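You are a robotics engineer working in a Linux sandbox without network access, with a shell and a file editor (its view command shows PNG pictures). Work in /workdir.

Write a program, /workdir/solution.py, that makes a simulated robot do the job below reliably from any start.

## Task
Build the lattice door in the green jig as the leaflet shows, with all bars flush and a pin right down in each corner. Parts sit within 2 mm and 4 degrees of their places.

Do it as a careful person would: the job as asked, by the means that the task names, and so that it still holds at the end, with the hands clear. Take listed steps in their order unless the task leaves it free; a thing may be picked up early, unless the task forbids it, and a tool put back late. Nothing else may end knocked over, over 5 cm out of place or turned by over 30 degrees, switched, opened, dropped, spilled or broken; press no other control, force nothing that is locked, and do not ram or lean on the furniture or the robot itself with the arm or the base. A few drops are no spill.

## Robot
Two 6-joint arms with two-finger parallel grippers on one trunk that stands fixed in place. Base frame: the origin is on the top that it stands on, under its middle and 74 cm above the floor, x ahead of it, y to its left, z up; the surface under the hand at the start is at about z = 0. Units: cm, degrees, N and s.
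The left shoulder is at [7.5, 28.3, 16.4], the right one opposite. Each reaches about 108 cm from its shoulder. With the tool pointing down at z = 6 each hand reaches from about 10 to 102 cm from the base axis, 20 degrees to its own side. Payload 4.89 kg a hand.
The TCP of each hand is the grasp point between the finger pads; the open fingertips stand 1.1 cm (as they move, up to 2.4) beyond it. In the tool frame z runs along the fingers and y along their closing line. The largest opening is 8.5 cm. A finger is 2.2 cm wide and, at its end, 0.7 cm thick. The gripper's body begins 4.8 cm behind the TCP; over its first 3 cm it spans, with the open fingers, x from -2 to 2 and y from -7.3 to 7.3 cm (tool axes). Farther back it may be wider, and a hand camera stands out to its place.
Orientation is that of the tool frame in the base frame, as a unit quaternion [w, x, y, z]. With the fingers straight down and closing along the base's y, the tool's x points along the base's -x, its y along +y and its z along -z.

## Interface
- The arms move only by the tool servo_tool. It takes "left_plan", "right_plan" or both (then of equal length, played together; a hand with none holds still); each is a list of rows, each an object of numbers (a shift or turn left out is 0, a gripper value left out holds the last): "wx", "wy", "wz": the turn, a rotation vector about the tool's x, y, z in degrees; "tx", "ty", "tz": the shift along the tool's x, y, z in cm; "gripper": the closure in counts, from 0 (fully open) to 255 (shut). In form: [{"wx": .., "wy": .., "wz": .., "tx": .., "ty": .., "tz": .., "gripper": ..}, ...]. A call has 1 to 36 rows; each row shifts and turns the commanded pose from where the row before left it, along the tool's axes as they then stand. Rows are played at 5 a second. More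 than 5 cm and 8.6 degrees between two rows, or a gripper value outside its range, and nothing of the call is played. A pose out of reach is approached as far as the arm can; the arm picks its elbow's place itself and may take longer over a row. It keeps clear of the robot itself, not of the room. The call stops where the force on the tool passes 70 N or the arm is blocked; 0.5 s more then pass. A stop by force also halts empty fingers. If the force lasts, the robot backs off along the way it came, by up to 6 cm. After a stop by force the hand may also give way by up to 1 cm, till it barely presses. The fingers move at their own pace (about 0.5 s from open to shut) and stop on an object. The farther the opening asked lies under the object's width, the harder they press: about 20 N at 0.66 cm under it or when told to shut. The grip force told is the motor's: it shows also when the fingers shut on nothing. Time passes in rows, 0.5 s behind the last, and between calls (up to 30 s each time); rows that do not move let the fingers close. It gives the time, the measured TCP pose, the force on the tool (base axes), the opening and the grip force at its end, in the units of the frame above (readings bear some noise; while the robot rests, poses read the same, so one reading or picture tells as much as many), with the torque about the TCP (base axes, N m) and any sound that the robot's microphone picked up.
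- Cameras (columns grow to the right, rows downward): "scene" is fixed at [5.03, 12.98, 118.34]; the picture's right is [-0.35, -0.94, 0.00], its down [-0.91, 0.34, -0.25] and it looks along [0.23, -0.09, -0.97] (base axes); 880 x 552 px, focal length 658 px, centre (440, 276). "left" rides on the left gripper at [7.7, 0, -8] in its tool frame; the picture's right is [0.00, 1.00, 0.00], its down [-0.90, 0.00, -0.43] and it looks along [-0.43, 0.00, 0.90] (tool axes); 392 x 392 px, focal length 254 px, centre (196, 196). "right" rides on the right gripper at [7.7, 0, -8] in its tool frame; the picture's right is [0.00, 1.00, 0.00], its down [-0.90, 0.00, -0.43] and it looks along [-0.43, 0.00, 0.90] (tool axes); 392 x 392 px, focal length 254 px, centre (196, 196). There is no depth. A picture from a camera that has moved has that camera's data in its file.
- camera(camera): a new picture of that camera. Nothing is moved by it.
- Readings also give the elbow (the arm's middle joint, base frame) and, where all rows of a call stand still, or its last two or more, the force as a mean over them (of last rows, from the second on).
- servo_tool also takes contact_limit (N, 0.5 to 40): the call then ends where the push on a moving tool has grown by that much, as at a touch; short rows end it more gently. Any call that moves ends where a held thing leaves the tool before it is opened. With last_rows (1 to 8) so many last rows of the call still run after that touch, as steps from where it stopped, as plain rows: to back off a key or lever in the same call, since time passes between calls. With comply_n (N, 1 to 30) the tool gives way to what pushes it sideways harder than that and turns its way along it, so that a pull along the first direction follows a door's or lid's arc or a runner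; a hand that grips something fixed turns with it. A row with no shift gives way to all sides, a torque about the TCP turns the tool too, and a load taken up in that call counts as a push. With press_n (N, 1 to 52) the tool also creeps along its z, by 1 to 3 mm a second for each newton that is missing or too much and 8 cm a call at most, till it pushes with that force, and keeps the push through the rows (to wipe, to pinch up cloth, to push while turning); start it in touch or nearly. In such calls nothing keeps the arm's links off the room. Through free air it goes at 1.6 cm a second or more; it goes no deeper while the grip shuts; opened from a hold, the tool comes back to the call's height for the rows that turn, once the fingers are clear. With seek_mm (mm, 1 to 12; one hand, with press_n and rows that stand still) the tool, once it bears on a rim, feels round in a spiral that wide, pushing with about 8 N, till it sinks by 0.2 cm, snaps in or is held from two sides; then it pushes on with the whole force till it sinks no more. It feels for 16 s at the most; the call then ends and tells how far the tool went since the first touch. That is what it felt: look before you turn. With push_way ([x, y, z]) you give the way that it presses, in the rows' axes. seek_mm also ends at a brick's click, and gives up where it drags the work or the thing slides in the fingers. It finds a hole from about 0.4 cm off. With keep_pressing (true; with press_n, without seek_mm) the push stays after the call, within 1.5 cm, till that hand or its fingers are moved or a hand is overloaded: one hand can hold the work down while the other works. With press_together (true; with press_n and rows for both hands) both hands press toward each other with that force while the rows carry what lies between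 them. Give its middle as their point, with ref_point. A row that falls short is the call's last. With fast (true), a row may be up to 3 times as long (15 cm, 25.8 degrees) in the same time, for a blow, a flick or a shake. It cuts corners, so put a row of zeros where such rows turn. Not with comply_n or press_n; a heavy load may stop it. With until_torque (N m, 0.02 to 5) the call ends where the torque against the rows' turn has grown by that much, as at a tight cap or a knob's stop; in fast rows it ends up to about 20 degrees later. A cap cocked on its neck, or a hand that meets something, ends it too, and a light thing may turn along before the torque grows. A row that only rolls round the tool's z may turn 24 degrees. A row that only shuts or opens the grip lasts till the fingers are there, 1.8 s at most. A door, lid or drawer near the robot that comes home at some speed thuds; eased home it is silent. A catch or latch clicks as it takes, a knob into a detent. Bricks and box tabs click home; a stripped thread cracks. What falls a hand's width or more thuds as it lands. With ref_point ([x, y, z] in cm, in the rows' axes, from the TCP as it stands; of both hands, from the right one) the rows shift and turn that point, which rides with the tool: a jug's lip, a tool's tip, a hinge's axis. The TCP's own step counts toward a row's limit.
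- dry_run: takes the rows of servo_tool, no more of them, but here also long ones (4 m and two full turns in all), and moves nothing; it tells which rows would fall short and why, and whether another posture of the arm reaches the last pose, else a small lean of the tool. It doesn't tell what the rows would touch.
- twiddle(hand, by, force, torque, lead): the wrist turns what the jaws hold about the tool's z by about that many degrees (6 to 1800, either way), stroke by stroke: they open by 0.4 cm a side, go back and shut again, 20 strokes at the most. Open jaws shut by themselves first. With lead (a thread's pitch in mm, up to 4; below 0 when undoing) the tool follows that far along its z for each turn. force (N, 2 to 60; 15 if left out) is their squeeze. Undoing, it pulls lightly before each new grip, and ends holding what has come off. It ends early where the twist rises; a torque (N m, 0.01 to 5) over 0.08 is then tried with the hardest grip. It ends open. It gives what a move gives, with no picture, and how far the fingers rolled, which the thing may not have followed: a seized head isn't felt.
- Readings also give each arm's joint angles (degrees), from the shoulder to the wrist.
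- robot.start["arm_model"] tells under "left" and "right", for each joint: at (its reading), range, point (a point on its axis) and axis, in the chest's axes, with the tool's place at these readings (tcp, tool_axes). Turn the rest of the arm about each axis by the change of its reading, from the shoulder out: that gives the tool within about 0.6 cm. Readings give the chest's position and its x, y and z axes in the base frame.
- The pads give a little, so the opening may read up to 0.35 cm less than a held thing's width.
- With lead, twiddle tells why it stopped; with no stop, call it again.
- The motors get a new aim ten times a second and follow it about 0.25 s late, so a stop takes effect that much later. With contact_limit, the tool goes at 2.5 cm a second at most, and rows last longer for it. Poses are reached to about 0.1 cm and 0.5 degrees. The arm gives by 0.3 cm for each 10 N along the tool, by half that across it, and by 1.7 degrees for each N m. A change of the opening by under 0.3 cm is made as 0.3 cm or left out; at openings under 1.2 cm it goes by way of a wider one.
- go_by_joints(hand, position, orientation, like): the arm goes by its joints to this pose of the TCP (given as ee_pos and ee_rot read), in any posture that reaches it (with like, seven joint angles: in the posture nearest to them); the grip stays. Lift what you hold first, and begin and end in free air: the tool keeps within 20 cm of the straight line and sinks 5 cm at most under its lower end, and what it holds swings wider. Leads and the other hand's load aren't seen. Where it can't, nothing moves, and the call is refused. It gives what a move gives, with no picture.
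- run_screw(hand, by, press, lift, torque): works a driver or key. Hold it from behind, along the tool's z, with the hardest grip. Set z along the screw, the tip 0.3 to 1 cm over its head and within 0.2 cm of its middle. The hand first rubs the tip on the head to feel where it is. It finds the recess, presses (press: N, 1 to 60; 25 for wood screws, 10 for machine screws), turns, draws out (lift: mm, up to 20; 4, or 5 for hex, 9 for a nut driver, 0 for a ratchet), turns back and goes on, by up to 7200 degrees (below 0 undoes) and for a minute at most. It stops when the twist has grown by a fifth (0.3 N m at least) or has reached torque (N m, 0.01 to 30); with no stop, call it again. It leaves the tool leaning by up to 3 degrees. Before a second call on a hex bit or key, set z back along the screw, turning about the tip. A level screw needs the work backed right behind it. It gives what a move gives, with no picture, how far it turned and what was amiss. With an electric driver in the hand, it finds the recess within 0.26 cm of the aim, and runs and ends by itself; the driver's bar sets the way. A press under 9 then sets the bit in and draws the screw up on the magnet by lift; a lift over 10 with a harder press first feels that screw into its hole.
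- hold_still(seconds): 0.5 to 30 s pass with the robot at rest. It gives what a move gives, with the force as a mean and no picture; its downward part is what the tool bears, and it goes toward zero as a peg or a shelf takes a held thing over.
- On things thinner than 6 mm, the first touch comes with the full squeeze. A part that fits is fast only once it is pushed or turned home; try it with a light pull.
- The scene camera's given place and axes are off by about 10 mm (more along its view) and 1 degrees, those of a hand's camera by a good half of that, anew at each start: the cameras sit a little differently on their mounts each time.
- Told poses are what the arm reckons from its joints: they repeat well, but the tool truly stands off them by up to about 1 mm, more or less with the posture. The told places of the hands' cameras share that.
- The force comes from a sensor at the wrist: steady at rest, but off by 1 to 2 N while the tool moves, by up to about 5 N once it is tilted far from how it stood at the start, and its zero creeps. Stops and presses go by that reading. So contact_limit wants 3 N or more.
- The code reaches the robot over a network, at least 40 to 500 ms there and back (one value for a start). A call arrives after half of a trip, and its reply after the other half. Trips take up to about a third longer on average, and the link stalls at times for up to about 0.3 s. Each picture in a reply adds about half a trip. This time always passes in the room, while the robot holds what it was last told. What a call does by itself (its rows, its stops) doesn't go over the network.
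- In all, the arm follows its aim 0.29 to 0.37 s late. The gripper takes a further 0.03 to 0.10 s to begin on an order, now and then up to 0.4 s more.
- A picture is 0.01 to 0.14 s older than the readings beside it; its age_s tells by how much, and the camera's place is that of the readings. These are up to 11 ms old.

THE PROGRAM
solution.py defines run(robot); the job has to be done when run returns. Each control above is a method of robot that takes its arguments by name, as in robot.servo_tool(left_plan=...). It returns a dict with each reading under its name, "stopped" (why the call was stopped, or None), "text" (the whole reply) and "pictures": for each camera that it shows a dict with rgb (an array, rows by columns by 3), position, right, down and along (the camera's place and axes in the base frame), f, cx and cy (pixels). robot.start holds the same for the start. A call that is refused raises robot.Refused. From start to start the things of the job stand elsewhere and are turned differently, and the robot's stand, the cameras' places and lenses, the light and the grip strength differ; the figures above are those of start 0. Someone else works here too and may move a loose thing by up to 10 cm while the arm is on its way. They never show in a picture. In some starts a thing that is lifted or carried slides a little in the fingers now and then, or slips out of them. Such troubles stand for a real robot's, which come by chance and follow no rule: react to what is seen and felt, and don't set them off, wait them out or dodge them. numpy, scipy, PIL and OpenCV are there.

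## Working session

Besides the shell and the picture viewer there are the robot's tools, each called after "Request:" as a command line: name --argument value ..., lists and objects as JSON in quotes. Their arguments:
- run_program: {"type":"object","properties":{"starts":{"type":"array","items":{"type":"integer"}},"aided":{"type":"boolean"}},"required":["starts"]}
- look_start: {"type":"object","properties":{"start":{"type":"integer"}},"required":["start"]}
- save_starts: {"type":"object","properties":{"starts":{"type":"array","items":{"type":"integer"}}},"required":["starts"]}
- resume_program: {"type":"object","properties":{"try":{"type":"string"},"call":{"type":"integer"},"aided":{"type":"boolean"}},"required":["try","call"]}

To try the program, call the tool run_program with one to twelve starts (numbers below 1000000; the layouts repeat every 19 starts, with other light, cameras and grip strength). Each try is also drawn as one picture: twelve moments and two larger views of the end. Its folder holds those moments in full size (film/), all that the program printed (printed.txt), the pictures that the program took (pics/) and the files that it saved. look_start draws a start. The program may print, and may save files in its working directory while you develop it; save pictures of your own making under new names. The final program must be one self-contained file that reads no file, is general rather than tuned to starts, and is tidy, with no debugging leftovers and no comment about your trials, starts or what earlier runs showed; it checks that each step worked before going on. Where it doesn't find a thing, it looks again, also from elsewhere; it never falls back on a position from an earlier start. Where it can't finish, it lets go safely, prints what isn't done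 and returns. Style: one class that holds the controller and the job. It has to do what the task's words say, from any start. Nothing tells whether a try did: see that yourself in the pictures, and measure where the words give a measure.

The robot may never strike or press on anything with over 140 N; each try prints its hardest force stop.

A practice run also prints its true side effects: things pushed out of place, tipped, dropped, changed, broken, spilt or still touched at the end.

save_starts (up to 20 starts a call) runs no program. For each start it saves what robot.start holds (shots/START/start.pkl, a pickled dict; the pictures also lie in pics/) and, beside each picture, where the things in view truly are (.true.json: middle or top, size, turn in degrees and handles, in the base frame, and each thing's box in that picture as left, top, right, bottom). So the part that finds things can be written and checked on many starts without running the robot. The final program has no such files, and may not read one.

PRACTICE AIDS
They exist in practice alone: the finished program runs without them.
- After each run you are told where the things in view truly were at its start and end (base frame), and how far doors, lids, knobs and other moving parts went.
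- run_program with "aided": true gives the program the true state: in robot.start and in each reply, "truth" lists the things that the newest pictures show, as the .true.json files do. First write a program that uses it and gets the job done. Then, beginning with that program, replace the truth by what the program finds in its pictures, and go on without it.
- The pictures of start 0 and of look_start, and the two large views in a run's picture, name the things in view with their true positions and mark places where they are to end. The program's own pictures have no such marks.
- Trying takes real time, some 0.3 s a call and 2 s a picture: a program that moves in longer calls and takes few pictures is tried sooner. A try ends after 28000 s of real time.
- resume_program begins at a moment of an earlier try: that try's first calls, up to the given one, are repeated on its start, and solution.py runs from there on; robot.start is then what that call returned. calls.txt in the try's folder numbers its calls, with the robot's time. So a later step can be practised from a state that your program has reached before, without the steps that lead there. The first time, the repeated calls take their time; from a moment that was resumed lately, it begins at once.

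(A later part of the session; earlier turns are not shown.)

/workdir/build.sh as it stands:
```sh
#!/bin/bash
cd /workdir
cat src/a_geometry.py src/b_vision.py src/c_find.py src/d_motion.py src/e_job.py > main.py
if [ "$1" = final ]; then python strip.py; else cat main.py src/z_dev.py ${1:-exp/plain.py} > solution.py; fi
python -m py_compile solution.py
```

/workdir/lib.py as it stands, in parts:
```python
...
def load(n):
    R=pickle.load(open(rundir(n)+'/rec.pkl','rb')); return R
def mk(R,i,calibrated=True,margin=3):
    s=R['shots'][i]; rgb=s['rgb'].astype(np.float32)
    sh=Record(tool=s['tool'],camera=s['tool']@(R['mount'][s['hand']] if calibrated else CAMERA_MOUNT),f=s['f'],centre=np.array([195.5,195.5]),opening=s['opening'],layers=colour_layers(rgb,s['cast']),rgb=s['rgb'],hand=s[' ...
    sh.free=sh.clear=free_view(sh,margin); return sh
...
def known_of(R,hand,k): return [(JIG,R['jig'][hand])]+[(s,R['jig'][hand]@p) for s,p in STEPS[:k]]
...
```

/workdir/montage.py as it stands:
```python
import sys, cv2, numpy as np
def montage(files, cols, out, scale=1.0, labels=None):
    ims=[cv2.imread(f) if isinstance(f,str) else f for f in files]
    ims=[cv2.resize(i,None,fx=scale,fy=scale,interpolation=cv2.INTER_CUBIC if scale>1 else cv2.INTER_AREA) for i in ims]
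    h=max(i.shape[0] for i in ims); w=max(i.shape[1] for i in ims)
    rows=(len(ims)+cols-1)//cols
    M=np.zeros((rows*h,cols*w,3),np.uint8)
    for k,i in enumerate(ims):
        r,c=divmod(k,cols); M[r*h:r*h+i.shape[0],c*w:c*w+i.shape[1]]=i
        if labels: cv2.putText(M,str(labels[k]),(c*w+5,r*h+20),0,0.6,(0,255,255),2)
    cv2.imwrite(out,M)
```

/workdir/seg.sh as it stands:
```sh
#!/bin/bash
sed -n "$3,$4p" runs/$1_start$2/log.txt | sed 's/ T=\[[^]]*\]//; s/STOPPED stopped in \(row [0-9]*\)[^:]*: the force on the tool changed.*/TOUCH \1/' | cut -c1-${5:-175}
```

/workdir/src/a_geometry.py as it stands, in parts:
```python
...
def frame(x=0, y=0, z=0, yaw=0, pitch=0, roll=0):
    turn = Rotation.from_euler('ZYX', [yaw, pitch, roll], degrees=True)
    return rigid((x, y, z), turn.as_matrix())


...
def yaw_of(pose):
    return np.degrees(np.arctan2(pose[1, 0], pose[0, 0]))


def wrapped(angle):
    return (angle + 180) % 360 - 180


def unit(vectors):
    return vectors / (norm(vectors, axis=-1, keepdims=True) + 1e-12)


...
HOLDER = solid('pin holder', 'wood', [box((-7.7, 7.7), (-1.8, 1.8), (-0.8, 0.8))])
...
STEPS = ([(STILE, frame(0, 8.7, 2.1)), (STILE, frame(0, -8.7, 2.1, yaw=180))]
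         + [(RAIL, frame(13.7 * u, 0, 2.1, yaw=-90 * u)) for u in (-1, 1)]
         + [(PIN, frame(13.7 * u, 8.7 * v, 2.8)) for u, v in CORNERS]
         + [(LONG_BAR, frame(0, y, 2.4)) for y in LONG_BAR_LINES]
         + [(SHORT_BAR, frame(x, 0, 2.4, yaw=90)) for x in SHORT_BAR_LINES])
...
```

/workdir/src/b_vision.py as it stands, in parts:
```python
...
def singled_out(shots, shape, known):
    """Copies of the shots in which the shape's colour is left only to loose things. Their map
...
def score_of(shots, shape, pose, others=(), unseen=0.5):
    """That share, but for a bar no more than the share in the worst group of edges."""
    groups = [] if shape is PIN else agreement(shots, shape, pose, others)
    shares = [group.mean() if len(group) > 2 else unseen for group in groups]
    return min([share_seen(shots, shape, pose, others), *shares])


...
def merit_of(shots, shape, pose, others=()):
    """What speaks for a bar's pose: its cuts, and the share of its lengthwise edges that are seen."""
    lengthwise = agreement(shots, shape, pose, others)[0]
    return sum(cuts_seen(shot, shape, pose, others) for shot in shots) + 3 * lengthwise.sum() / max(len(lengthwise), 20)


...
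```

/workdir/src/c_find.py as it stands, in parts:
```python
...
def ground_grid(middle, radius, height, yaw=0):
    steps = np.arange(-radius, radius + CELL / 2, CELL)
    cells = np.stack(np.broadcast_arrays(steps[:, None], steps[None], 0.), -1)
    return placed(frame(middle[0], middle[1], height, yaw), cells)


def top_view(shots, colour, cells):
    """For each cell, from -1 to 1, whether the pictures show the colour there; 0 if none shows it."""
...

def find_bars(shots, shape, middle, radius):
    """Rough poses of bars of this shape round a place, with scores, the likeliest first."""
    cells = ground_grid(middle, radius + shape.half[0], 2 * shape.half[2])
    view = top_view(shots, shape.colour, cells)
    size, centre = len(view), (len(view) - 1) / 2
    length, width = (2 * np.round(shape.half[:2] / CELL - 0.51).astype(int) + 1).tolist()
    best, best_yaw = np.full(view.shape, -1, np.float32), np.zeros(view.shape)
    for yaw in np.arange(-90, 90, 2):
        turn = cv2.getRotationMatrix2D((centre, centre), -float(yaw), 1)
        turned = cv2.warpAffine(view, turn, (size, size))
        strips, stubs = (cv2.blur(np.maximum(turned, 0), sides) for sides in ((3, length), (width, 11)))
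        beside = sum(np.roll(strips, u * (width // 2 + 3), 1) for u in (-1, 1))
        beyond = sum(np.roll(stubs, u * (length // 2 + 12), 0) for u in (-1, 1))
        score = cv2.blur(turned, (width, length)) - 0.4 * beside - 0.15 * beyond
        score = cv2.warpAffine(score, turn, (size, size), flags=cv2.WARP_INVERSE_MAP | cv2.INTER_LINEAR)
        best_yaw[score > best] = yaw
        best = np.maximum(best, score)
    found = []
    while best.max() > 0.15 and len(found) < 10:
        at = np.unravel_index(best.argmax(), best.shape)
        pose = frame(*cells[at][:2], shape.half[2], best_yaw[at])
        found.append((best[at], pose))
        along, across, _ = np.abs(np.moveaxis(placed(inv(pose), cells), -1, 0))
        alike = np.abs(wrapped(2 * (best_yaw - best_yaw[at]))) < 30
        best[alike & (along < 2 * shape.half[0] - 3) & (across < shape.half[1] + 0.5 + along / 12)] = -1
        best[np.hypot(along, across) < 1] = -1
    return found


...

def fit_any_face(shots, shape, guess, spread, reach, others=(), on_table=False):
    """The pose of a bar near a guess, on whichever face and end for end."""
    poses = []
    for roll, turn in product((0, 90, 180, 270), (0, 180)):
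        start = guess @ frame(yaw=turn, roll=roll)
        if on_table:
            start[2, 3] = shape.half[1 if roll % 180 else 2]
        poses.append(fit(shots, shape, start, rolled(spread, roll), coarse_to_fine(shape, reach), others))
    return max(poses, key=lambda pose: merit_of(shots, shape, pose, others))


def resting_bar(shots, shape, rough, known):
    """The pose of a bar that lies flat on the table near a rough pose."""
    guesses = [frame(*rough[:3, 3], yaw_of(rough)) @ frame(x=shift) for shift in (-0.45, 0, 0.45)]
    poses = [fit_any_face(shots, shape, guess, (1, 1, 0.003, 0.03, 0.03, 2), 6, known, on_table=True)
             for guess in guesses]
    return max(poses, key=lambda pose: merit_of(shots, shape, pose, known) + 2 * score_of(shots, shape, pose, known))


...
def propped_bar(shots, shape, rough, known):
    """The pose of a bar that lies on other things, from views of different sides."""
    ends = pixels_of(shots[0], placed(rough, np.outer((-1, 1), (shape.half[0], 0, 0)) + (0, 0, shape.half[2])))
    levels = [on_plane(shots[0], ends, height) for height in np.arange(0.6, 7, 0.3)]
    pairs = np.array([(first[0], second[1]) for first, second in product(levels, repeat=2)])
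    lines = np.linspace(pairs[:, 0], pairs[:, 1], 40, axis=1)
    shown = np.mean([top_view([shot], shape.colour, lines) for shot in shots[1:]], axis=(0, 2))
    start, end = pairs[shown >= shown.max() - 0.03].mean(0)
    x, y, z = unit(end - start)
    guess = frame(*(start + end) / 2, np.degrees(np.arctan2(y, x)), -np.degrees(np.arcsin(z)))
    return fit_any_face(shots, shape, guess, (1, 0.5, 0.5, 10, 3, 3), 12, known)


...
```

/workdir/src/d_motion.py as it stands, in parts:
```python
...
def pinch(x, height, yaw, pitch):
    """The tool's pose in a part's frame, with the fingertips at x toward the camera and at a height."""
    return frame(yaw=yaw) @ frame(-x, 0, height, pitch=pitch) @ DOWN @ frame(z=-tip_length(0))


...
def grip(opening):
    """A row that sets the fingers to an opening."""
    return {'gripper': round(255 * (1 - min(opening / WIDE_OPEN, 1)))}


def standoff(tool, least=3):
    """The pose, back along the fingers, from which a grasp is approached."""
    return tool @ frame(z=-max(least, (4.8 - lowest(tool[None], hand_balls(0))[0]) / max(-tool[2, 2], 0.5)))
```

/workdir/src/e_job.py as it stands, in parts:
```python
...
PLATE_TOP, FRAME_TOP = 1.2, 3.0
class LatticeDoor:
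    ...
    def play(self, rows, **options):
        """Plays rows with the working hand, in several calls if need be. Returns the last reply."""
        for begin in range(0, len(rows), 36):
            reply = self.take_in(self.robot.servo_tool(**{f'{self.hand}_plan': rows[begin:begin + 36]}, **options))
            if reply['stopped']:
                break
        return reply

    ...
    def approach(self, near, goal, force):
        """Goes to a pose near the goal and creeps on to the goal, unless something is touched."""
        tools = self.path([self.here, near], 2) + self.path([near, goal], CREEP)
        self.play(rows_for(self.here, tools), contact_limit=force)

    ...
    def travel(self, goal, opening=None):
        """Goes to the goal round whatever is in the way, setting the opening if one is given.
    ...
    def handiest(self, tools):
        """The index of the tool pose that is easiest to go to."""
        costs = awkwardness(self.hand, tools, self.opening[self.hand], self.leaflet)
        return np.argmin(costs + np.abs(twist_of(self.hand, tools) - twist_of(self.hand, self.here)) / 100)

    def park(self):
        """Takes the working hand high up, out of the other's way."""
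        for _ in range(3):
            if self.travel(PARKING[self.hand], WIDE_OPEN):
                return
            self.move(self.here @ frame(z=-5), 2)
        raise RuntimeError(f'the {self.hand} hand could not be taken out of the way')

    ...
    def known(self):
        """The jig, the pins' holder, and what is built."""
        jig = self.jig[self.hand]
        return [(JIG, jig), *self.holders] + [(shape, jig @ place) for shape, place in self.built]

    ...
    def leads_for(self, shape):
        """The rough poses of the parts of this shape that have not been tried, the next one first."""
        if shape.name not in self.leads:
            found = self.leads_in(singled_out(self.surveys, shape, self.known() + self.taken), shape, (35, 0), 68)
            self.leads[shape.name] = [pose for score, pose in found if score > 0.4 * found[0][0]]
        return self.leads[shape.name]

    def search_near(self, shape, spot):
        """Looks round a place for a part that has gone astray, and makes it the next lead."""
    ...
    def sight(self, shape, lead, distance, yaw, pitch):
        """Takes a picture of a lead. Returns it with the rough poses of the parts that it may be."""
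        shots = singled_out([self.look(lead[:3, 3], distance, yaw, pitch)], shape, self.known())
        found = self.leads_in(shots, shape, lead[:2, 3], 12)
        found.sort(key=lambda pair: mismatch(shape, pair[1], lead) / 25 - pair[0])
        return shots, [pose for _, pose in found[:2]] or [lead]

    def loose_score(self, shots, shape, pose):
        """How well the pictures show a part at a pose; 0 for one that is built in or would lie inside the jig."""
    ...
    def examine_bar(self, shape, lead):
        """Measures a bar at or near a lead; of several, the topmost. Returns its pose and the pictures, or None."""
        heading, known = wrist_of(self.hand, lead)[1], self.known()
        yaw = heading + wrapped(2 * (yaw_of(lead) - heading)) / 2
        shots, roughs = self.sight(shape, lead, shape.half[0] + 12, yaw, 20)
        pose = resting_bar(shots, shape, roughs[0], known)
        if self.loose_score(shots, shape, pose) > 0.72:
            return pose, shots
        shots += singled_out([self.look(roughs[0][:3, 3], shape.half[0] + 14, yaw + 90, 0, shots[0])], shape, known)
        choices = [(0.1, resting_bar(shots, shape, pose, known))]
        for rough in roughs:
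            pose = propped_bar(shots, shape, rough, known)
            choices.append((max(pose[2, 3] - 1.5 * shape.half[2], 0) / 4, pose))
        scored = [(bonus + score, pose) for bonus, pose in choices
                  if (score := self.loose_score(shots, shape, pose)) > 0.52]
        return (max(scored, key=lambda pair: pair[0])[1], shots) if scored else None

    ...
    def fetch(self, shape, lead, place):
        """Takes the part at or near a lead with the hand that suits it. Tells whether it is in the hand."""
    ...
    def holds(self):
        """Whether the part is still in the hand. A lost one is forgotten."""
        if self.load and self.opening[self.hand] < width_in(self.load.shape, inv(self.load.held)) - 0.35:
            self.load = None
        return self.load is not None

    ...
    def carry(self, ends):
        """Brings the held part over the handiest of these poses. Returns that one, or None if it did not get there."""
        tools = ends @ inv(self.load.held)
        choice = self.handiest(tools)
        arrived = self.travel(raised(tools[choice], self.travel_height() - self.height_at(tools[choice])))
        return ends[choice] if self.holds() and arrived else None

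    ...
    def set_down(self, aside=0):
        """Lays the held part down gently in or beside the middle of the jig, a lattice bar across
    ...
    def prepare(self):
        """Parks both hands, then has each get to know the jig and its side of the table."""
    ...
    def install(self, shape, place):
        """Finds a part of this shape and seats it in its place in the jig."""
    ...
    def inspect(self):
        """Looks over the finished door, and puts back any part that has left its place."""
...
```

```bash
cd /workdir && n=$(grep -n 'hand over' runs/031_start1023/log.txt | tail -1 | cut -d: -f1); ./seg.sh 031 1023 $((n-8)) $((n+22)) 190; grep -h '^==\|DROPPED' runs/031_start1023/log.txt runs/031_start1012/log.txt runs/031_start1014/log.txt | cut -c1-50 | tr '\n' ';'; ls runs/*/rec.pkl | wc -l; df -h /workdir | tail -1; nproc
```

```text
    costs {'right': 13.8, 'left': 14.0}
    grasp 13.770137718678459 [   4.     -0.      1.98   -0.   -180.     -0.  ]
  #362 r[12]  t=788 p=[49.88, -1.47, 7.24] F=[-0.9, -0.5, 0.9] w=1.92/0.0  
  #363 shot 95
    late look 0.8825751252768461
  #364 r[12] {'contact_limit': 6} t=792 p=[49.93, -2.25, 3.43] F=[-0.7, -1.0, 1.4] w=1.92/0.0  
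    at grasp [-0.05  -0.044 -0.076 -0.053  0.112 -0.119]
  #365 r[1]  t=794 p=[49.91, -2.24, 3.45] F=[-0.53, -0.86, 1.53] w=1.2/33.7  
    hand over 10.259388291518551 [  4.048  -0.      2.078   0.    179.765   0.   ] [  -4.       1.98     0.      -0.     127.279 -127.279]
  #366 r[15]  t=797 p=[41.6, -1.74, 10.44] F=[0.1, -0.5, 1.5] w=0.0/24.5 STOPPED stopped in row 12 (right hand): the held thing left the tool; the commanded pose is now th 
  #367 r[5]  t=799 p=[37.02, -7.15, 14.39] F=[-1.1, -1.0, 1.2] w=8.51/0.2  
  #368 shot 96
    in place short bar [-0.007  0.075  0.058 -0.021  0.054 -0.041] 0.32
  #369 r[8]  t=802 p=[38.27, -0.11, 24.36] F=[0.1, -0.8, 0.4] w=8.51/0.1  
  #370 shot 97
  #371 r[15]  t=806 p=[41.9, -5.46, 24.43] F=[-0.7, -0.6, 1.0] w=8.51/0.0  
  #372 shot 98
    leads [(0.51, 40.0, -2.3, 28)]
    leads [(0.53, 40.0, -0.7, 28)]
  #373 r[9]  t=810 p=[42.22, 0.51, 10.58] F=[-0.6, -1.3, 1.6] w=8.51/0.0  
  #374 shot 99
    leads [(0.53, 39.8, -1.9, 28)]
  #375 r[12]  t=816 p=[41.91, -5.7, 12.02] F=[-0.2, -0.3, 1.1] w=8.51/0.1  
  #376 shot 100
    seen [40.201 -1.541  3.608 88.62  23.036 22.32 ] 0.45
  #377 r[7]  t=827 p=[53.34, 2.88, 10.53] F=[-1.3, -0.3, 1.0] w=8.51/0.0  
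  #378 shot 101
    leads [(0.37, 38.4, -1.8, 30), (0.19, 33.0, -1.8, 8), (0.17, 37.8, -3.6, 44), (0.17, 32.8, -0.6, -2)]
  #379 r[12]  t=833 p=[42.62, -2.54, 11.95] F=[-0.2, -0.5, 1.0] w=8.51/0.1  
  #380 shot 102
    seen [  40.369   -1.553    3.968   -7.757   -0.268 -148.588] 0.22
== prepared at call 55 (real 291 s, cpu 9 s);DROPPED stile [26.405 -0.177  9.106];== done stile at call 87 (real 569 s, cpu 31 s);== done stile at call 100 (real 667 s, cpu 37 s);== done rail at call 116 (real 835 s, cpu 45 s);== done rail at call 129 (real 939 s, cpu 50 s);== done pin at call 148 (real 1040 s, cpu 53 s);DROPPED pin [ 18.133 -39.542   4.436];== done pin at call 204 (real 1356 s, cpu 61 s);== done pin at call 224 (real 1487 s, cpu 65 s);== done pin at call 245 (real 1601 s, cpu 68 s);== done long bar at call 260 (real 1775 s, cpu 78 ;== done long bar at call 274 (real 1920 s, cpu 85 ;== done long bar at call 291 (real 2076 s, cpu 92 ;== done short bar at call 306 (real 2314 s, cpu 99;DROPPED short bar [ 36.88  -30.842   2.357];== done short bar at call 343 (real 2703 s, cpu 11;DROPPED short bar [44.565 -3.918  7.59 ];== done short bar at call 393 (real 3242 s, cpu 16;== prepared at call 56 (real 255 s, cpu 7 s);== done stile at call 70 (real 406 s, cpu 15 s);DROPPED stile [28.396  9.156  5.162];== done stile at call 99 (real 594 s, cpu 26 s);== done rail at call 113 (real 701 s, cpu 34 s);== done rail at call 126 (real 809 s, cpu 39 s);== done pin at call 147 (real 919 s, cpu 43 s);DROPPED pin [ 20.584 -30.593   7.067];== done pin at call 198 (real 1112 s, cpu 48 s);DROPPED pin [ 27.094 -37.199   7.043];== done pin at call 264 (real 1425 s, cpu 55 s);== done pin at call 370 (real 1829 s, cpu 67 s);== done long bar at call 384 (real 1978 s, cpu 78 ;== done long bar at call 400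 (real 2108 s, cpu 84 ;DROPPED long bar [33.222 -6.295  8.719];== prepared at call 58 (real 307 s, cpu 8 s);== done stile at call 92 (real 632 s, cpu 32 s);== done stile at call 109 (real 797 s, cpu 50 s);== done rail at call 158 (real 1175 s, cpu 77 s);== done rail at call 193 (real 1500 s, cpu 103 s);== done pin at call 211 (real 1619 s, cpu 107 s);== done pin at call 228 (real 1730 s, cpu 110 s);DROPPED pin [ 20.621 -10.724   7.087];== done pin at call 265 (real 1970 s, cpu 117 s);== done pin at call 286 (real 2139 s, cpu 121 s);== done long bar at call 306 (real 2324 s, cpu 131;DROPPED long bar [24.384 52.709  6.614];== done long bar at call 339 (real 2653 s, cpu 145;DROPPED long bar [30.723 47.415  8.614];== done long bar at call 387 (real 3272 s, cpu 198;== done short bar at call 404 (real 3553 s, cpu 20;== done short bar at call 417 (real 3701 s, cpu 21;== done short bar at call 432 (real 3869 s, cpu 22;DROPPED short bar [30.131 19.714  7.484];61
/dev/vda        252G  9.4G   72G  12% /
2
```

```bash
cd /workdir && python - <<'E'
exec(open('lib.py').read())
print(sorted(glob.glob('runs/*/rec.pkl'))[-8:])
R=load(30) if glob.glob('runs/030*/rec.pkl') else pickle.load(open(sorted(glob.glob('runs/*/rec.pkl'))[-1],'rb'))
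print(R['shots'][3]['truth'][:3])
E
cat truth.py | head -30
```

```text
['runs/028_start1010/rec.pkl', 'runs/028_start1011/rec.pkl', 'runs/028_start1012/rec.pkl', 'runs/028_start1013/rec.pkl', 'runs/028_start1014/rec.pkl', 'runs/028_start1016/rec.pkl', 'runs/028_start1017/rec.pkl', 'runs/028_start1018/rec.pkl']
[{'name': 'long frame stile', 'centre': [28.0, 30.1, 0.9], 'size': [30.0, 2.6, 1.8], 'yaw': 0.0, 'tilt': 0, 'foot_top_z': [0.0, 1.8]}, {'name': 'short frame rail', 'centre': [7.8, -16.6, 0.9], 'size': [20.0, 2.6, 1.8], 'yaw': -93.0, 'tilt': 0, 'foot_top_z': [0.0, 1.8]}, {'name': 'long frame stile', 'centre': [38.2, 36.1, 0.9], 'size': [30.0, 2.6, 1.8], 'yaw': 6.0, 'tilt': 0, 'foot_top_z': [0.0, 1.8]}]
import json
def truth(i):
    out=[]
    for c in ('scene','left','right'):
        t=json.load(open(f'/workdir/shots/{i}/pics/000_{c}.true.json'))
        for th in t['things']:
            if not any(o['name']==th['name'] and o['centre']==th['centre'] for o in out): out.append(th)
    return out
```

```bash
cd /workdir && cp -r src old/src_v6 && python - <<'E'
def edit(p,pairs):
    s=open(p).read()
    for a,b in pairs:
        assert s.count(a)==1,(s.count(a),a); s=s.replace(a,b)
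    open(p,'w').write(s)
edit('src/c_find.py',[
('''def find_bars(shots, shape, middle, radius):
    """Rough poses of bars of this shape round a place, with scores, the likeliest first."""
    cells = ground_grid(middle, radius + shape.half[0], 2 * shape.half[2])
''','''def find_bars(shots, shape, middle, radius, level=0):
    """Rough poses of bars of this shape that lie at a level round a place, with scores, the likeliest first."""
    cells = ground_grid(middle, radius + shape.half[0], level + 2 * shape.half[2])
'''),
("pose = frame(*cells[at][:2], shape.half[2], best_yaw[at])","pose = frame(*cells[at][:2], level + shape.half[2], best_yaw[at])"),
("others=(), on_table=False):","others=(), level=None):"),
("""        if on_table:
            start[2, 3] = shape.half""","""        if level is not None:
            start[2, 3] = level + shape.half"""),
('''def resting_bar(shots, shape, rough, known):
    """The pose of a bar that lies flat on the table near a rough pose."""''','''def resting_bar(shots, shape, rough, known, level=0):
    """The pose of a bar that lies flat at a level near a rough pose."""'''),
('''    poses = [fit_any_face(shots, shape, guess, (1, 1, 0.003, 0.03, 0.03, 2), 6, known, on_table=True)
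             for guess in guesses]
''','''    poses = [fit_any_face(shots, shape, guess, (1, 1, 0.003, 0.03, 0.03, 2), 6, known, level) for guess in guesses]
'''),
])
edit('src/e_job.py',[
('''        choices = [(0.1, resting_bar(shots, shape, pose, known))]
''','''        choices = [(0.1, resting_bar(shots, shape, pose, known))]
        for level in (PLATE_TOP, FRAME_TOP):
            for _, rough in find_bars(shots, shape, roughs[0][:2, 3], 4, level)[:1]:
                choices.append((0.1 + level / 4, resting_bar(shots, shape, rough, known, level)))
'''),
])
E
cat > exp/ondoor.py <<'E'

def experiment(job):
    rng = np.random.default_rng(int(job.robot.start['pictures']['left']['rgb'].sum()))
    names = {'stile': 'long frame stile', 'rail': 'short frame rail', 'long bar': 'long lattice bar', 'short bar': 'short lattice bar'}
    job.prepare()
    number = 0
    for n, (shape, place) in enumerate(STEPS):
        for k in range({1: 1, 2: 1, 3: 1, 8: 2, 9: 2, 10: 3, 11: 2, 12: 2, 13: 3, 14: 4}.get(n, 0)):
            while job.load is None and job.leads_for(shape):
                job.fetch(shape, job.leads_for(shape).pop(0), place)
            if job.load is None: break
            jig = job.jig[job.hand]
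            yaw = rng.uniform(-90, 90) if rng.uniform() < 0.6 else yaw_of(place) + rng.normal(0, 5)
            drop = jig @ frame(rng.uniform(-13, 13), rng.uniform(-9, 9), 3, yaw)
            job.carry(np.array([drop @ frame(yaw=a, roll=r) for a in (0, 180) for r in (0, 90, 180, 270)]))
            if job.holds():
                print('DROPPED', shape.name, (job.here @ job.load.held)[:3, 3])
                job.play([grip(job.opening[job.hand] + 1.2), {}, {}, {}, grip(0)]); job.holds()
            first, spot, old = len(job.shots), job.here, list(job.leads_for(shape))
            job.search_near(shape, spot[:3, 3])
            new = [p for p in job.leads_for(shape) if not any(p is q for q in old)]
            job.leads[shape.name] = old
            seated = [jig @ p for s, p in job.built]
            true = [t for s in job.shots[first:] for t in s['truth'] or [] if t['name'] == names[shape.name]
                    and all(norm(p[:3, 3] - t['centre']) > 0.6 for p in seated)]
            true = min(true, key=lambda t: norm(t['centre'][:2] - spot[:2, 3])) if true else None
            lead = new[0] if new else frame(*spot[:2, 3], 1, yaw_of(spot))
            ok = job.fetch(shape, lead, place)
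            print('CASE', number, 'n', n, 'ok', ok, 'shots', len(job.shots) - first, 'leads', len(new), true and (true['centre'], true['yaw'], true['tilt'], true['foot_top_z']))
            pickle.dump(dict(shots=job.shots[first:], n=n, ok=ok, true=true, spot=spot, lead=lead, mount=job.mount, jig=job.jig, holders=[p for _, p in job.holders], leaflet=job.leaflet), open('case_%02d.pkl' % number, 'wb'))
            number += 1
            if not ok and true:
                for turn in (0, 0, 0):
                    pose = frame(*true['centre'], true['yaw'])
                    grasps = np.array([pinch(x, 0.25 - shape.half[2], y, 0) for x in (rng.uniform(-3, 3),) for y in (0, 180)])
                    grasp = grasps[job.handiest(pose @ grasps)]
                    width = 2 * shape.half[1]
                    if job.travel(standoff(pose @ grasp), width + 1.2):
                        job.approach(pose @ grasp @ frame(z=-2.2), pose @ grasp, 6); job.play([grip(0)])
                        if job.opening[job.hand] > 0.9:
                            job.load = Record(shape=shape, held=inv(job.here) @ pose); break
            del job.shots[:]
        if job.load is not None:
            job.set_down()
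        job.install(shape, place)
    job.inspect(); job.park(); print('The door is built.')
E
./build.sh exp/ondoor.py && echo ok
```

```text
ok
```

Request:
run_program --starts '[1025,1026,1027,1028]' --aided true

```text
start 1025: the program ran to its end; ended at 2284 s after 761 calls; force stops 0; side effects: none; picture: runs/032_start1025/film.png
truly, at the start (base frame, cm): long frame stile middle [26.8, 21.7, 0.9], turned 7.0 degrees; short frame rail middle [42.1, -21.4, 0.9], turned 178.0 degrees; long frame stile middle [36.6, 29.2, 0.9], turned -1.0 degrees; short frame rail middle [31.3, -52.2, 0.9], turned -178.0 degrees; long lattice bar middle [37.5, 33.4, 0.6], turned 0.0 degrees; long lattice bar middle [45.5, 37.7, 0.6], turned 177.0 degrees; long lattice bar middle [36.1, 49.8, 0.6], turned -145.0 degrees; short lattice bar middle [36.5, -28.6, 0.6], turned -25.0 degrees; short lattice bar middle [38.1, -37.7, 0.6], turned 4.0 degrees; short lattice bar middle [29.5, -43.4, 0.6], turned 14.0 degrees; short lattice bar middle [49.9, 2.1, 0.6], turned -105.0 degrees; corner pin middle [24.1, -19.8, 1.6], turned -76.0 degrees; corner pin middle [24.0, -29.2, 2.0], turned -90.0 degrees; corner pin middle [24.0, -32.8, 2.0], turned -90.0 degrees; corner pin middle [24.0, -36.4, 2.0], turned -90.0 degrees; leaflet middle [67.6, 2.5, 13.3], turned -84.0 degrees
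truly, at the end (base frame, cm): long frame stile middle [43.7, 0.0, 2.1], turned -90.0 degrees; short frame rail middle [35.0, 13.7, 2.1], turned 0.0 degrees; long frame stile middle [26.3, 0.0, 2.1], turned 90.0 degrees; short frame rail middle [35.0, -13.7, 2.1], turned -180.0 degrees; long lattice bar middle [35.0, 0.0, 2.4], turned -90.0 degrees; long lattice bar middle [38.8, 0.0, 2.4], turned -90.0 degrees; long lattice bar middle [31.2, 0.0, 2.4], turned 90.0 degrees; short lattice bar middle [35.0, -8.4, 2.4], turned 0.0 degrees; short lattice bar middle [35.0, 8.4, 2.4], turned 0.0 degrees; short lattice bar middle [35.0, 4.4, 2.4], turned -180.0 degrees; short lattice bar middle [35.0, -4.4, 2.4], turned -180.0 degrees; corner pin middle [26.3, -13.7, 2.8], turned -44.0 degrees; corner pin middle [43.7, 13.7, 2.8], turned -35.0 degrees
built 15 ['  #761 r[15]  t=2284 p=[51.14, -33.0, 58.0] F=[0.2, 0.6, -0.3] T=[-0.13, 0.05, 0.0] w=8.53/0.0  ', 'The door is built.', 'real 2940.696377515793 calls 761']

start 1026: the program ran to its end; ended at 2943 s after 968 calls; force stops 0; side effects: none; picture: runs/032_start1026/film.png
truly, at the start (base frame, cm): long frame stile middle [28.6, 32.2, 0.9], turned 175.0 degrees; short frame rail middle [40.6, -14.2, 0.9], turned -22.0 degrees; long frame stile middle [37.0, 38.0, 0.9], turned 0.0 degrees; long lattice bar middle [41.1, 43.2, 0.6], turned -174.0 degrees; long lattice bar middle [35.9, 48.1, 0.6], turned 1.0 degrees; long lattice bar middle [39.5, 55.0, 0.6], turned -16.0 degrees; short lattice bar middle [34.7, -21.8, 0.6], turned 1.0 degrees; short lattice bar middle [39.5, -26.2, 0.6], turned 6.0 degrees; short lattice bar middle [35.0, -39.6, 0.6], turned 104.0 degrees; short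 lattice bar middle [54.5, 6.6, 0.6], turned 101.0 degrees; corner pin middle [24.0, -15.6, 2.0], turned -90.0 degrees; corner pin middle [24.0, -19.2, 2.0], turned -90.0 degrees; corner pin middle [26.3, -24.8, 1.6], turned 102.0 degrees; corner pin middle [20.1, -33.5, 1.6], turned -59.0 degrees; leaflet middle [70.5, 15.0, 13.3], turned -90.0 degrees; setting block middle [69.0, 62.0, 1.5], turned -102.0 degrees
truly, at the end (base frame, cm): long frame stile middle [43.7, 10.0, 2.1], turned -90.0 degrees; short frame rail middle [35.0, 23.7, 2.1], turned 0.0 degrees; long frame stile middle [26.3, 10.0, 2.1], turned 90.0 degrees; short frame rail middle [35.0, -3.7, 2.1], turned 180.0 degrees; long lattice bar middle [31.2, 10.0, 2.4], turned 90.0 degrees; long lattice bar middle [38.8, 10.0, 2.4], turned -90.0 degrees; long lattice bar middle [35.0, 10.0, 2.4], turned -90.0 degrees; short lattice bar middle [35.0, 1.6, 2.4], turned 0.0 degrees; short lattice bar middle [35.0, 18.4, 2.4], turned 0.0 degrees; short lattice bar middle [35.0, 14.4, 2.4], turned 0.0 degrees; short lattice bar middle [35.0, 5.6, 2.4], turned 0.0 degrees; corner pin middle [26.3, 23.7, 2.8], turned -45.0 degrees; corner pin middle [43.7, 23.7, 2.8], turned -15.0 degrees
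built 15 ['  #968 l[12]  t=2943 p=[51.16, 32.84, 57.98] F=[0.5, 0.1, 0.2] T=[0.0, 0.03, 0.01] w=8.5/0.0  ', 'The door is built.', 'real 4133.375654459 calls 968']

start 1027: the program ran to its end; ended at 2409 s after 814 calls; force stops 0; side effects: none; picture: runs/032_start1027/film.png
truly, at the start (base frame, cm): long frame stile middle [29.2, 31.6, 0.9], turned -4.0 degrees; short frame rail middle [13.4, -15.6, 0.9], turned 100.0 degrees; long frame stile middle [36.4, 38.5, 0.9], turned -3.0 degrees; short frame rail middle [45.2, -14.5, 0.9], turned -1.0 degrees; long lattice bar middle [40.4, 43.7, 0.6], turned -3.0 degrees; long lattice bar middle [32.6, 48.3, 0.6], turned 4.0 degrees; long lattice bar middle [20.3, 59.7, 0.6], turned 145.0 degrees; short lattice bar middle [43.1, -20.7, 0.6], turned -13.0 degrees; short lattice bar middle [41.5, -30.8, 0.6], turned -31.0 degrees; short lattice bar middle [38.3, -43.9, 0.6], turned 174.0 degrees; short lattice bar middle [51.7, 6.6, 0.6], turned -76.0 degrees; corner pin middle [30.0, -11.0, 1.6], turned 110.0 degrees; corner pin middle [24.0, -19.2, 2.0], turned -90.0 degrees; corner pin middle [24.0, -22.8, 2.0], turned -90.0 degrees; corner pin middle [28.1, -32.0, 1.6], turned 95.0 degrees; leaflet middle [69.1, 14.1, 13.3], turned -84.0 degrees
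truly, at the end (base frame, cm): long frame stile middle [43.7, 10.0, 2.1], turned -90.0 degrees; short frame rail middle [35.0, -3.7, 2.1], turned 180.0 degrees; long frame stile middle [26.3, 10.0, 2.1], turned 90.0 degrees; short frame rail middle [35.0, 23.7, 2.1], turned 0.0 degrees; long lattice bar middle [31.2, 10.0, 2.4], turned 90.0 degrees; long lattice bar middle [35.0, 10.0, 2.4], turned -90.0 degrees; long lattice bar middle [38.8, 10.0, 2.4], turned -90.0 degrees; short lattice bar middle [35.0, 14.4, 2.4], turned 0.0 degrees; short lattice bar middle [35.0, 18.4, 2.4], turned 0.0 degrees; short lattice bar middle [35.0, 5.6, 2.4], turned 0.0 degrees; short lattice bar middle [35.0, 1.6, 2.4], turned 0.0 degrees; corner pin middle [26.3, -3.7, 2.8], turned 128.0 degrees
built 15 ['  #814 r[17]  t=2409 p=[50.73, -33.3, 57.81] F=[-0.7, 0.4, 0.1] T=[-0.05, -0.14, -0.03] w=8.48/0.2  ', 'The door is built.', 'real 3078.222119808197 calls 814']

start 1028: the program ran to its end; ended at 2405 s after 784 calls; force stops 0; side effects: none; picture: runs/032_start1028/film.png
truly, at the start (base frame, cm): long frame stile middle [23.3, 21.0, 0.9], turned 11.0 degrees; short frame rail middle [8.8, 1.8, 0.9], turned -93.0 degrees; long frame stile middle [36.0, 29.1, 0.9], turned 0.0 degrees; short frame rail middle [32.8, -21.6, 0.9], turned -2.0 degrees; long lattice bar middle [25.3, 34.6, 0.6], turned 1.0 degrees; long lattice bar middle [27.5, 39.8, 0.6], turned -5.0 degrees; long lattice bar middle [31.5, 49.0, 0.6], turned 169.0 degrees; short lattice bar middle [31.8, -28.3, 0.6], turned 4.0 degrees; short lattice bar middle [45.4, -35.5, 0.6], turned 13.0 degrees; short lattice bar middle [33.8, -47.9, 0.6], turned 69.0 degrees; short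 lattice bar middle [48.7, -1.8, 0.6], turned -89.0 degrees; corner pin middle [19.0, -29.2, 2.0], turned -90.0 degrees; corner pin middle [19.0, -32.8, 2.0], turned -90.0 degrees; corner pin middle [33.7, -37.6, 1.6], turned -22.0 degrees; leaflet middle [63.4, 3.6, 13.3], turned -93.0 degrees
truly, at the end (base frame, cm): long frame stile middle [38.7, 0.0, 2.1], turned -90.0 degrees; short frame rail middle [30.0, 13.7, 2.1], turned 0.0 degrees; long frame stile middle [21.3, 0.0, 2.1], turned 90.0 degrees; short frame rail middle [30.0, -13.7, 2.1], turned 180.0 degrees; long lattice bar middle [30.0, 0.0, 2.4], turned -90.0 degrees; long lattice bar middle [26.2, 0.0, 2.4], turned -90.0 degrees; long lattice bar middle [33.8, 0.0, 2.4], turned 90.0 degrees; short lattice bar middle [30.0, 8.4, 2.4], turned 0.0 degrees; short lattice bar middle [30.0, -8.4, 2.4], turned 0.0 degrees; short lattice bar middle [30.0, 4.4, 2.4], turned 180.0 degrees; short lattice bar middle [30.0, -4.4, 2.4], turned 180.0 degrees; corner pin middle [21.3, -13.7, 2.8], turned -167.0 degrees; corner pin middle [38.7, -13.7, 2.8], turned 24.0 degrees
built 15 ['  #784 r[16]  t=2405 p=[50.92, -33.21, 57.86] F=[0.0, 1.1, 1.0] T=[-0.16, 0.0, 0.0] w=8.51/0.0  ', 'The door is built.', 'real 3142.7064864635468 calls 784']
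```

```bash
cd /workdir; grep -h CASE runs/032_start*/log.txt | wc -l; for s in 1025 1026 1027 1028; do grep CASE runs/032_start$s/log.txt | grep -v 'ok True shots [56] leads [12]' | sed "s/^/$s /"; done
```

```text
84
1025 CASE 1 n 2 ok False shots 4 leads 1 ([35.2, -3.0, 3.5], 179.0, 3, [2.1, 4.9])
1025 CASE 11 n 11 ok True shots 4 leads 0 ([42.4, 12.4, 3.6], -172.0, 0, [3.0, 4.2])
1026 CASE 1 n 2 ok True shots 8 leads 2 ([31.2, 20.6, 3.8], 32.0, 86, [1.1, 6.4])
1026 CASE 3 n 8 ok True shots 8 leads 2 ([37.1, 14.8, 2.9], -96.0, 5, [1.2, 4.7])
1026 CASE 8 n 10 ok False shots 4 leads 2 ([34.8, 20.9, 4.3], -160.0, 4, [2.8, 5.9])
1026 CASE 10 n 11 ok True shots 7 leads 2 ([39.3, 3.4, 4.3], 122.0, 5, [3.0, 5.6])
1026 CASE 14 n 13 ok True shots 8 leads 2 ([38.8, 22.2, 3.6], 5.0, 0, [3.0, 4.2])
1026 CASE 17 n 14 ok True shots 8 leads 1 ([42.1, 19.1, 3.6], 11.0, 0, [3.0, 4.2])
1027 CASE 3 n 8 ok False shots 4 leads 2 ([41.2, 5.4, 2.9], -84.0, 5, [1.2, 4.6])
1027 CASE 7 n 10 ok True shots 4 leads 1 ([40.4, 43.6, 0.6], -3.0, 0, [0.0, 1.2])
1027 CASE 10 n 11 ok True shots 4 leads 1 ([39.2, -41.9, 0.6], 172.0, 180, [0.0, 1.2])
1027 CASE 19 n 14 ok True shots 8 leads 1 ([34.3, 10.1, 3.6], 20.0, 0, [3.0, 4.2])
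1027 CASE 20 n 14 ok True shots 8 leads 1 ([42.0, 4.1, 3.6], -63.0, 0, [3.0, 4.2])
1028 CASE 3 n 8 ok True shots 8 leads 2 ([39.6, 8.9, 3.6], 3.0, 90, [2.9, 4.3])
1028 CASE 10 n 11 ok True shots 8 leads 1 ([25.0, 7.3, 3.6], -68.0, 0, [3.0, 4.2])
1028 CASE 12 n 12 ok True shots 14 leads 2 ([24.3, -10.6, 3.6], 179.0, 0, [3.0, 4.2])
```

```bash
cd /workdir && cat > cases.py <<'E'
exec(open('/workdir/lib.py').read())
def case(st,k,run=32):
    C=pickle.load(open('/workdir/runs/%03d_start%d/case_%02d.pkl'%(run,st,k),'rb'))
    C['S']=[mk(C,i) for i in range(len(C['shots']))]; C['shape']=STEPS[C['n']][0]; C['id']=(st,k)
    return C
def known_in(C,hand): return known_of(C,hand,C['n'])[:1]+[(HOLDER,p) for p in C['holders']]+known_of(C,hand,C['n'])[1:]
def all_cases(run=32):
    return [(int(f.split('start')[1][:4]),int(f[-6:-4])) for f in sorted(glob.glob('/workdir/runs/%03d_start*/case_*.pkl'%run))]
class Off(LatticeDoor):
    def __init__(s,C,first=2):
        s.C=C; s.i=first; s.hand=C['S'][first].hand; s.jig=C['jig']; s.holders=[(HOLDER,p) for p in C['holders']]; s.built=STEPS[:C['n']]; s.leaflet=C['leaflet']; s.verbose=False; s.leads={}
    def note(s,*w):
        if s.verbose: print('   ',*w)
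    def look(s,*a,**k):
        s.i+=1; return s.C['S'][s.i-1]
def err(C,pose):
    t=C['true']; return pose[:3,3]-t['centre'], wrapped(2*(yaw_of(pose)-t['yaw']))/2
E
python - <<'E'
exec(open('cases.py').read())
ims=[]
for st,k in ((1025,1),(1026,8),(1027,3)):
    C=case(st,k); print(st,k,C['true'])
    j=Off(C); j.verbose=True; t=time.time(); r=j.examine_bar(C['shape'],C['lead']); print(time.time()-t)
    ims+=[s.rgb[:,:,::-1].copy() for s in C['S'][:4]]
montage(ims,4,'view/m.png',1.0,list(range(12)))
E
```

```text
1025 1 {'name': 'short frame rail', 'centre': [35.2, -3.0, 3.5], 'size': [20.0, 2.6, 1.8], 'yaw': 179.0, 'tilt': 3, 'foot_top_z': [2.1, 4.9]}
    leads [(0.76, 36.9, -3.2, -2), (0.2, 44.5, -20.2, 0)]
    seen [ 36.149  -3.144   2.1    -0.001   0.    178.361] 0.17
    seen [ 35.207  -3.045   3.9     0.      0.    178.87 ] 0.24
    seen [ 36.505  -3.025   3.576  -4.63   -0.45  178.585] 0.36
20.712953329086304
1026 8 {'name': 'long lattice bar', 'centre': [34.8, 20.9, 4.3], 'size': [26.4, 1.2, 1.2], 'yaw': -160.0, 'tilt': 4, 'foot_top_z': [2.8, 5.9]}
    leads [(0.73, 33.6, 20.2, 20)]
    seen [  34.834   20.793    3.6      0.001    0.    -160.196] 0.24
    seen [  32.421   19.935    4.167 -176.667  -30.971   -6.366] 0.11
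26.801105499267578
1027 3 {'name': 'long lattice bar', 'centre': [41.2, 5.4, 2.9], 'size': [26.4, 1.2, 1.2], 'yaw': -84.0, 'tilt': 5, 'foot_top_z': [1.2, 4.6]}
    leads [(0.69, 41.0, 7.3, -84), (0.38, 53.2, 1.9, -74)]
    seen [41.153  5.431  1.8    0.    -0.    95.328] 0.18
    seen [41.214  5.127  3.6    0.001 -0.001 95.514] 0.32
    seen [41.072  6.661  2.852 -4.567  2.993 95.479] 0.41
    seen [ 52.932   1.704   0.604 110.932 140.896   1.747] 0.0
27.618406057357788
```

View /workdir/view/m.png

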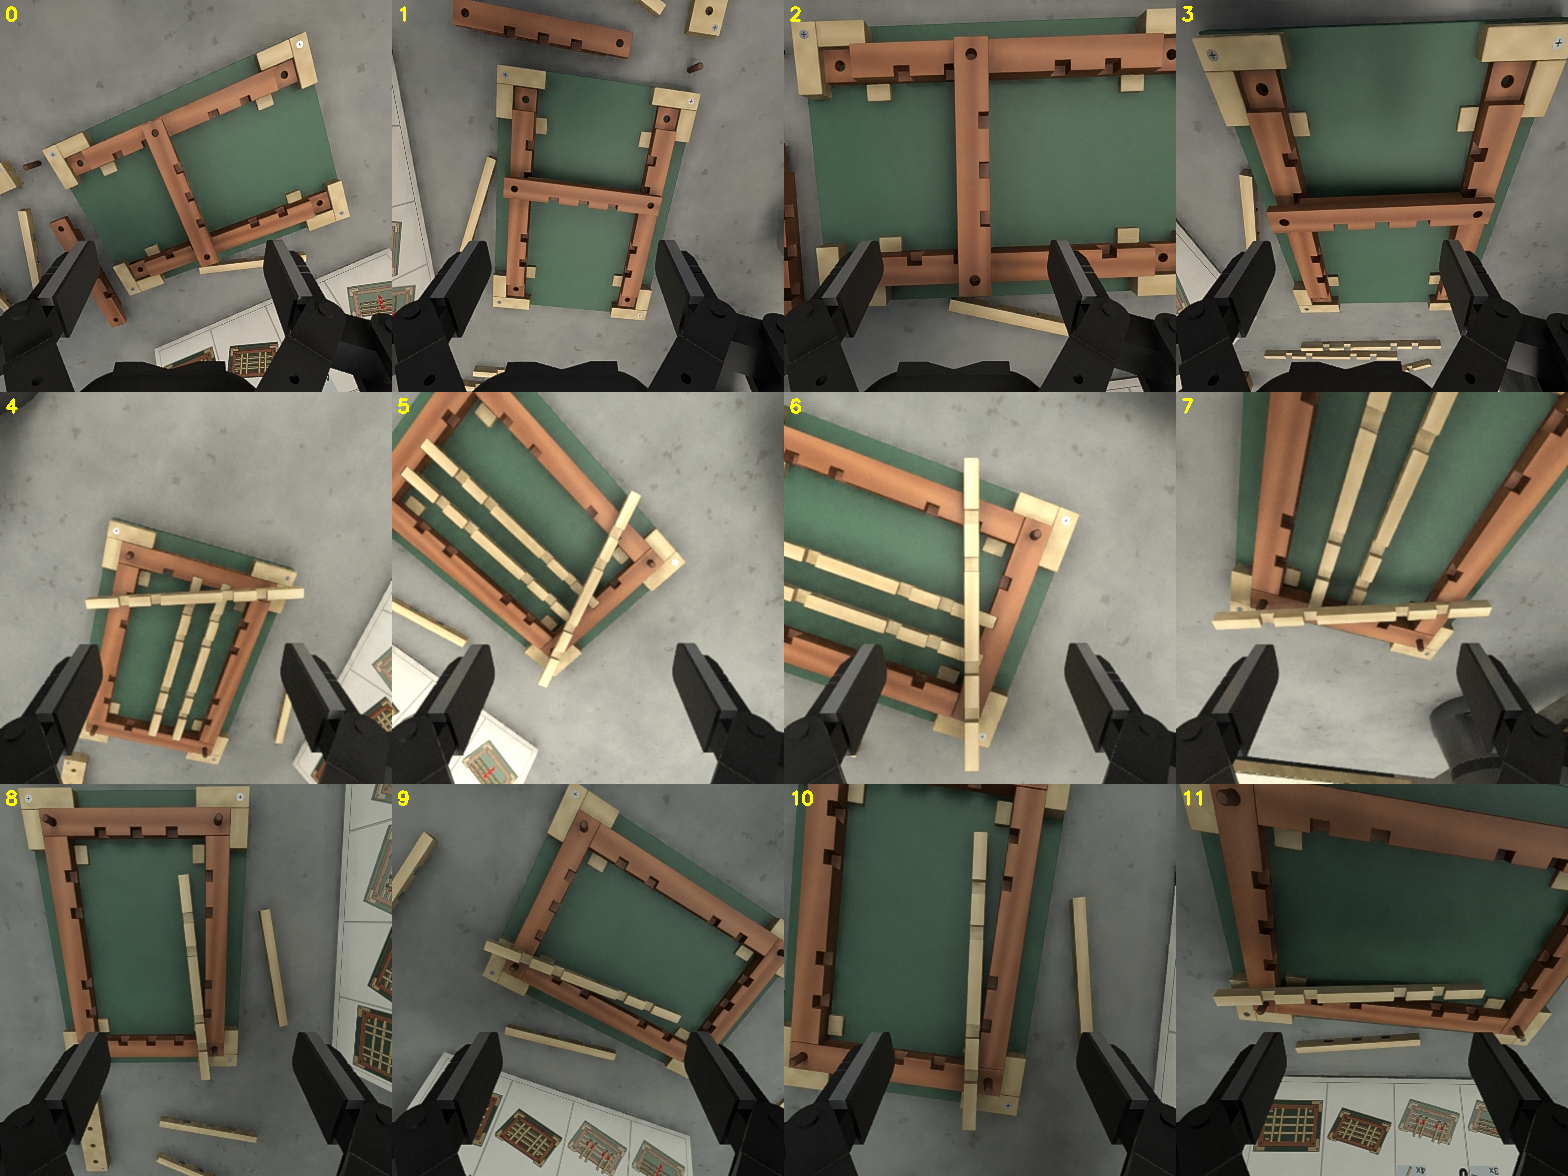

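```bash
cd /workdir && python - <<'E'
def edit(p,pairs):
    s=open(p).read()
    for a,b in pairs:
        assert s.count(a)==1,(s.count(a),a); s=s.replace(a,b)
    open(p,'w').write(s)
edit('src/c_find.py',[
('''def resting_bar(shots, shape, rough, known, level=0):
    """The pose of a bar that lies flat at a level near a rough pose."""
    guesses = [frame(*rough[:3, 3], yaw_of(rough)) @ frame(x=shift) for shift in (-0.45, 0, 0.45)]
    poses = [fit_any_face(shots, shape, guess, (1, 1, 0.003, 0.03, 0.03, 2), 6, known, level) for guess in guesses]
    return max(poses, key=lambda pose: merit_of(shots, shape, pose, known) + 2 * score_of(shots, shape, pose, known))
''','''def fit_any_shift(shots, shape, guess, spread, reach, known, level=None):
    """The same for a guess that may be off lengthwise by about a notch's width."""
    poses = [fit_any_face(shots, shape, guess @ frame(x=x), spread, reach, known, level) for x in (-0.45, 0, 0.45)]
    return max(poses, key=lambda pose: merit_of(shots, shape, pose, known) + 2 * score_of(shots, shape, pose, known))


def resting_bar(shots, shape, rough, known, level=0):
    """The pose of a bar that lies flat at a level near a rough pose."""
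    guess = frame(*rough[:3, 3], yaw_of(rough))
    return fit_any_shift(shots, shape, guess, (1, 1, 0.003, 0.03, 0.03, 2), 6, known, level)
'''),
('''    x, y, z = unit(end - start)
    guess = frame(*(start + end) / 2, np.degrees(np.arctan2(y, x)), -np.degrees(np.arcsin(z)))
    return fit_any_face(shots, shape, guess, (1, 0.5, 0.5, 10, 3, 3), 12, known)
''','''    x, y, z = way = unit(end - start)
    middles = (start + end) / 2 + np.arange(-4, 4, 0.1)[:, None] * way
    lines = middles[:, None] + np.arange(-shape.half[0], shape.half[0], 0.1)[:, None] * way
    shown = top_view(shots, shape.colour, lines).mean(1)
    middle = middles[shown >= shown.max() - 0.005].mean(0)
    guess = frame(*middle, np.degrees(np.arctan2(y, x)), -np.degrees(np.arcsin(z)))
    return fit_any_shift(shots, shape, guess, (1, 0.5, 0.5, 10, 3, 3), 12, known)
'''),
])
E
./build.sh exp/ondoor.py; cat > j1.py <<'E'
import os; os.environ['OMP_NUM_THREADS']=os.environ['OPENBLAS_NUM_THREADS']='1'
exec(open('cases.py').read()); cv2.setNumThreads(1)
from multiprocessing import Pool
def one(id):
    C=case(*id); shape=C['shape']
    if len(C['S'])<4 or C['S'][3].opening<8 or C['true'] is None: return None
    j=Off(C); known=j.known(); shots,roughs=j.sight(shape,C['lead'],0,0,0); shots+=singled_out([C['S'][3]],shape,known)
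    out={}
    p=propped_bar(shots,shape,roughs[0],known); out['prop']=(p,j.loose_score(shots,shape,p))
    for level in (PLATE_TOP,FRAME_TOP):
        for sc,r in find_bars(shots,shape,roughs[0][:2,3],4,level)[:1]:
            p=resting_bar(shots,shape,r,known,level); out[level]=(p,j.loose_score(shots,shape,p),sc)
    return id,C['true'],shape.name,{k:(err(C,v[0]),)+v[1:]+(v[0],) for k,v in out.items()}
with Pool(2) as P: res=[r for r in P.map(one,all_cases(),1) if r]
pickle.dump(res,open('j1.pkl','wb'))
E
timeout 3000 python j1.py > j1.txt 2>&1; cat j1.txt
```

```text
Still running in the background as job /tmp/bash_jobs.1000/8a4aa42c000e (pid 2978).
```

```bash
cd /workdir && cat j1.txt; cat > j2.py <<'E'
exec(open('cases.py').read())
res=pickle.load(open('j1.pkl','rb')); print(len(res))
good=lambda v: norm(v[0][0])<0.3 and abs(v[0][1])<1.5
print('prop good',sum(good(o['prop']) for *_,o in res),'and accepted',sum(good(o['prop']) and o['prop'][1]>0.52 for *_,o in res))
for id,t,name,o in res:
    if not(good(o['prop']) and o['prop'][1]>0.58) or any(v[1]>0.45 and not good(v) for v in o.values()):
        print(id,name,t['centre'][2],t['tilt'],' | '.join('%s e=%.2f s=%.2f'%(k,norm(v[0][0]),v[1]) for k,v in o.items()))
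E
python j2.py
```

```text
81
prop good 77 and accepted 75
(1025, 15) short bar 3.6 0 prop e=1.09 s=0.09 | 1.2 e=1.89 s=0.08 | 3.0 e=0.05 s=0.65
(1025, 19) short bar 3.6 0 prop e=0.35 s=0.52 | 1.2 e=1.89 s=0.18 | 3.0 e=0.06 s=0.74
(1026, 4) long bar 3.2 88 prop e=0.10 s=0.69 | 1.2 e=1.40 s=0.49 | 3.0 e=1.31 s=0.44
(1026, 11) short bar 3.6 0 prop e=0.11 s=0.91 | 1.2 e=2.12 s=0.47 | 3.0 e=0.11 s=0.88
(1026, 20) short bar 3.6 0 prop e=0.19 s=0.57 | 1.2 e=2.16 s=0.40 | 3.0 e=0.12 s=0.67
(1027, 5) long bar 3.6 0 prop e=0.09 s=0.55 | 1.2 e=1.97 s=0.00 | 3.0 e=0.04 s=0.82
(1027, 6) long bar 3.6 0 prop e=0.08 s=0.57 | 1.2 e=1.83 s=0.00 | 3.0 e=0.07 s=0.82
(1027, 13) short bar 3.6 0 prop e=0.59 s=0.44 | 1.2 e=1.89 s=0.06 | 3.0 e=0.13 s=0.93
(1027, 14) short bar 3.6 0 prop e=0.11 s=0.27 | 1.2 e=1.90 s=0.32 | 3.0 e=0.04 s=0.75
(1027, 15) short bar 3.6 0 prop e=0.17 s=0.45 | 1.2 e=1.91 s=0.12 | 3.0 e=0.11 s=0.58
(1027, 16) short bar 3.6 0 prop e=0.12 s=0.57 | 1.2 e=1.90 s=0.01 | 3.0 e=0.09 s=0.72
(1028, 11) short bar 3.6 0 prop e=1.39 s=0.00 | 1.2 e=2.02 s=0.44 | 3.0 e=0.02 s=0.90
```

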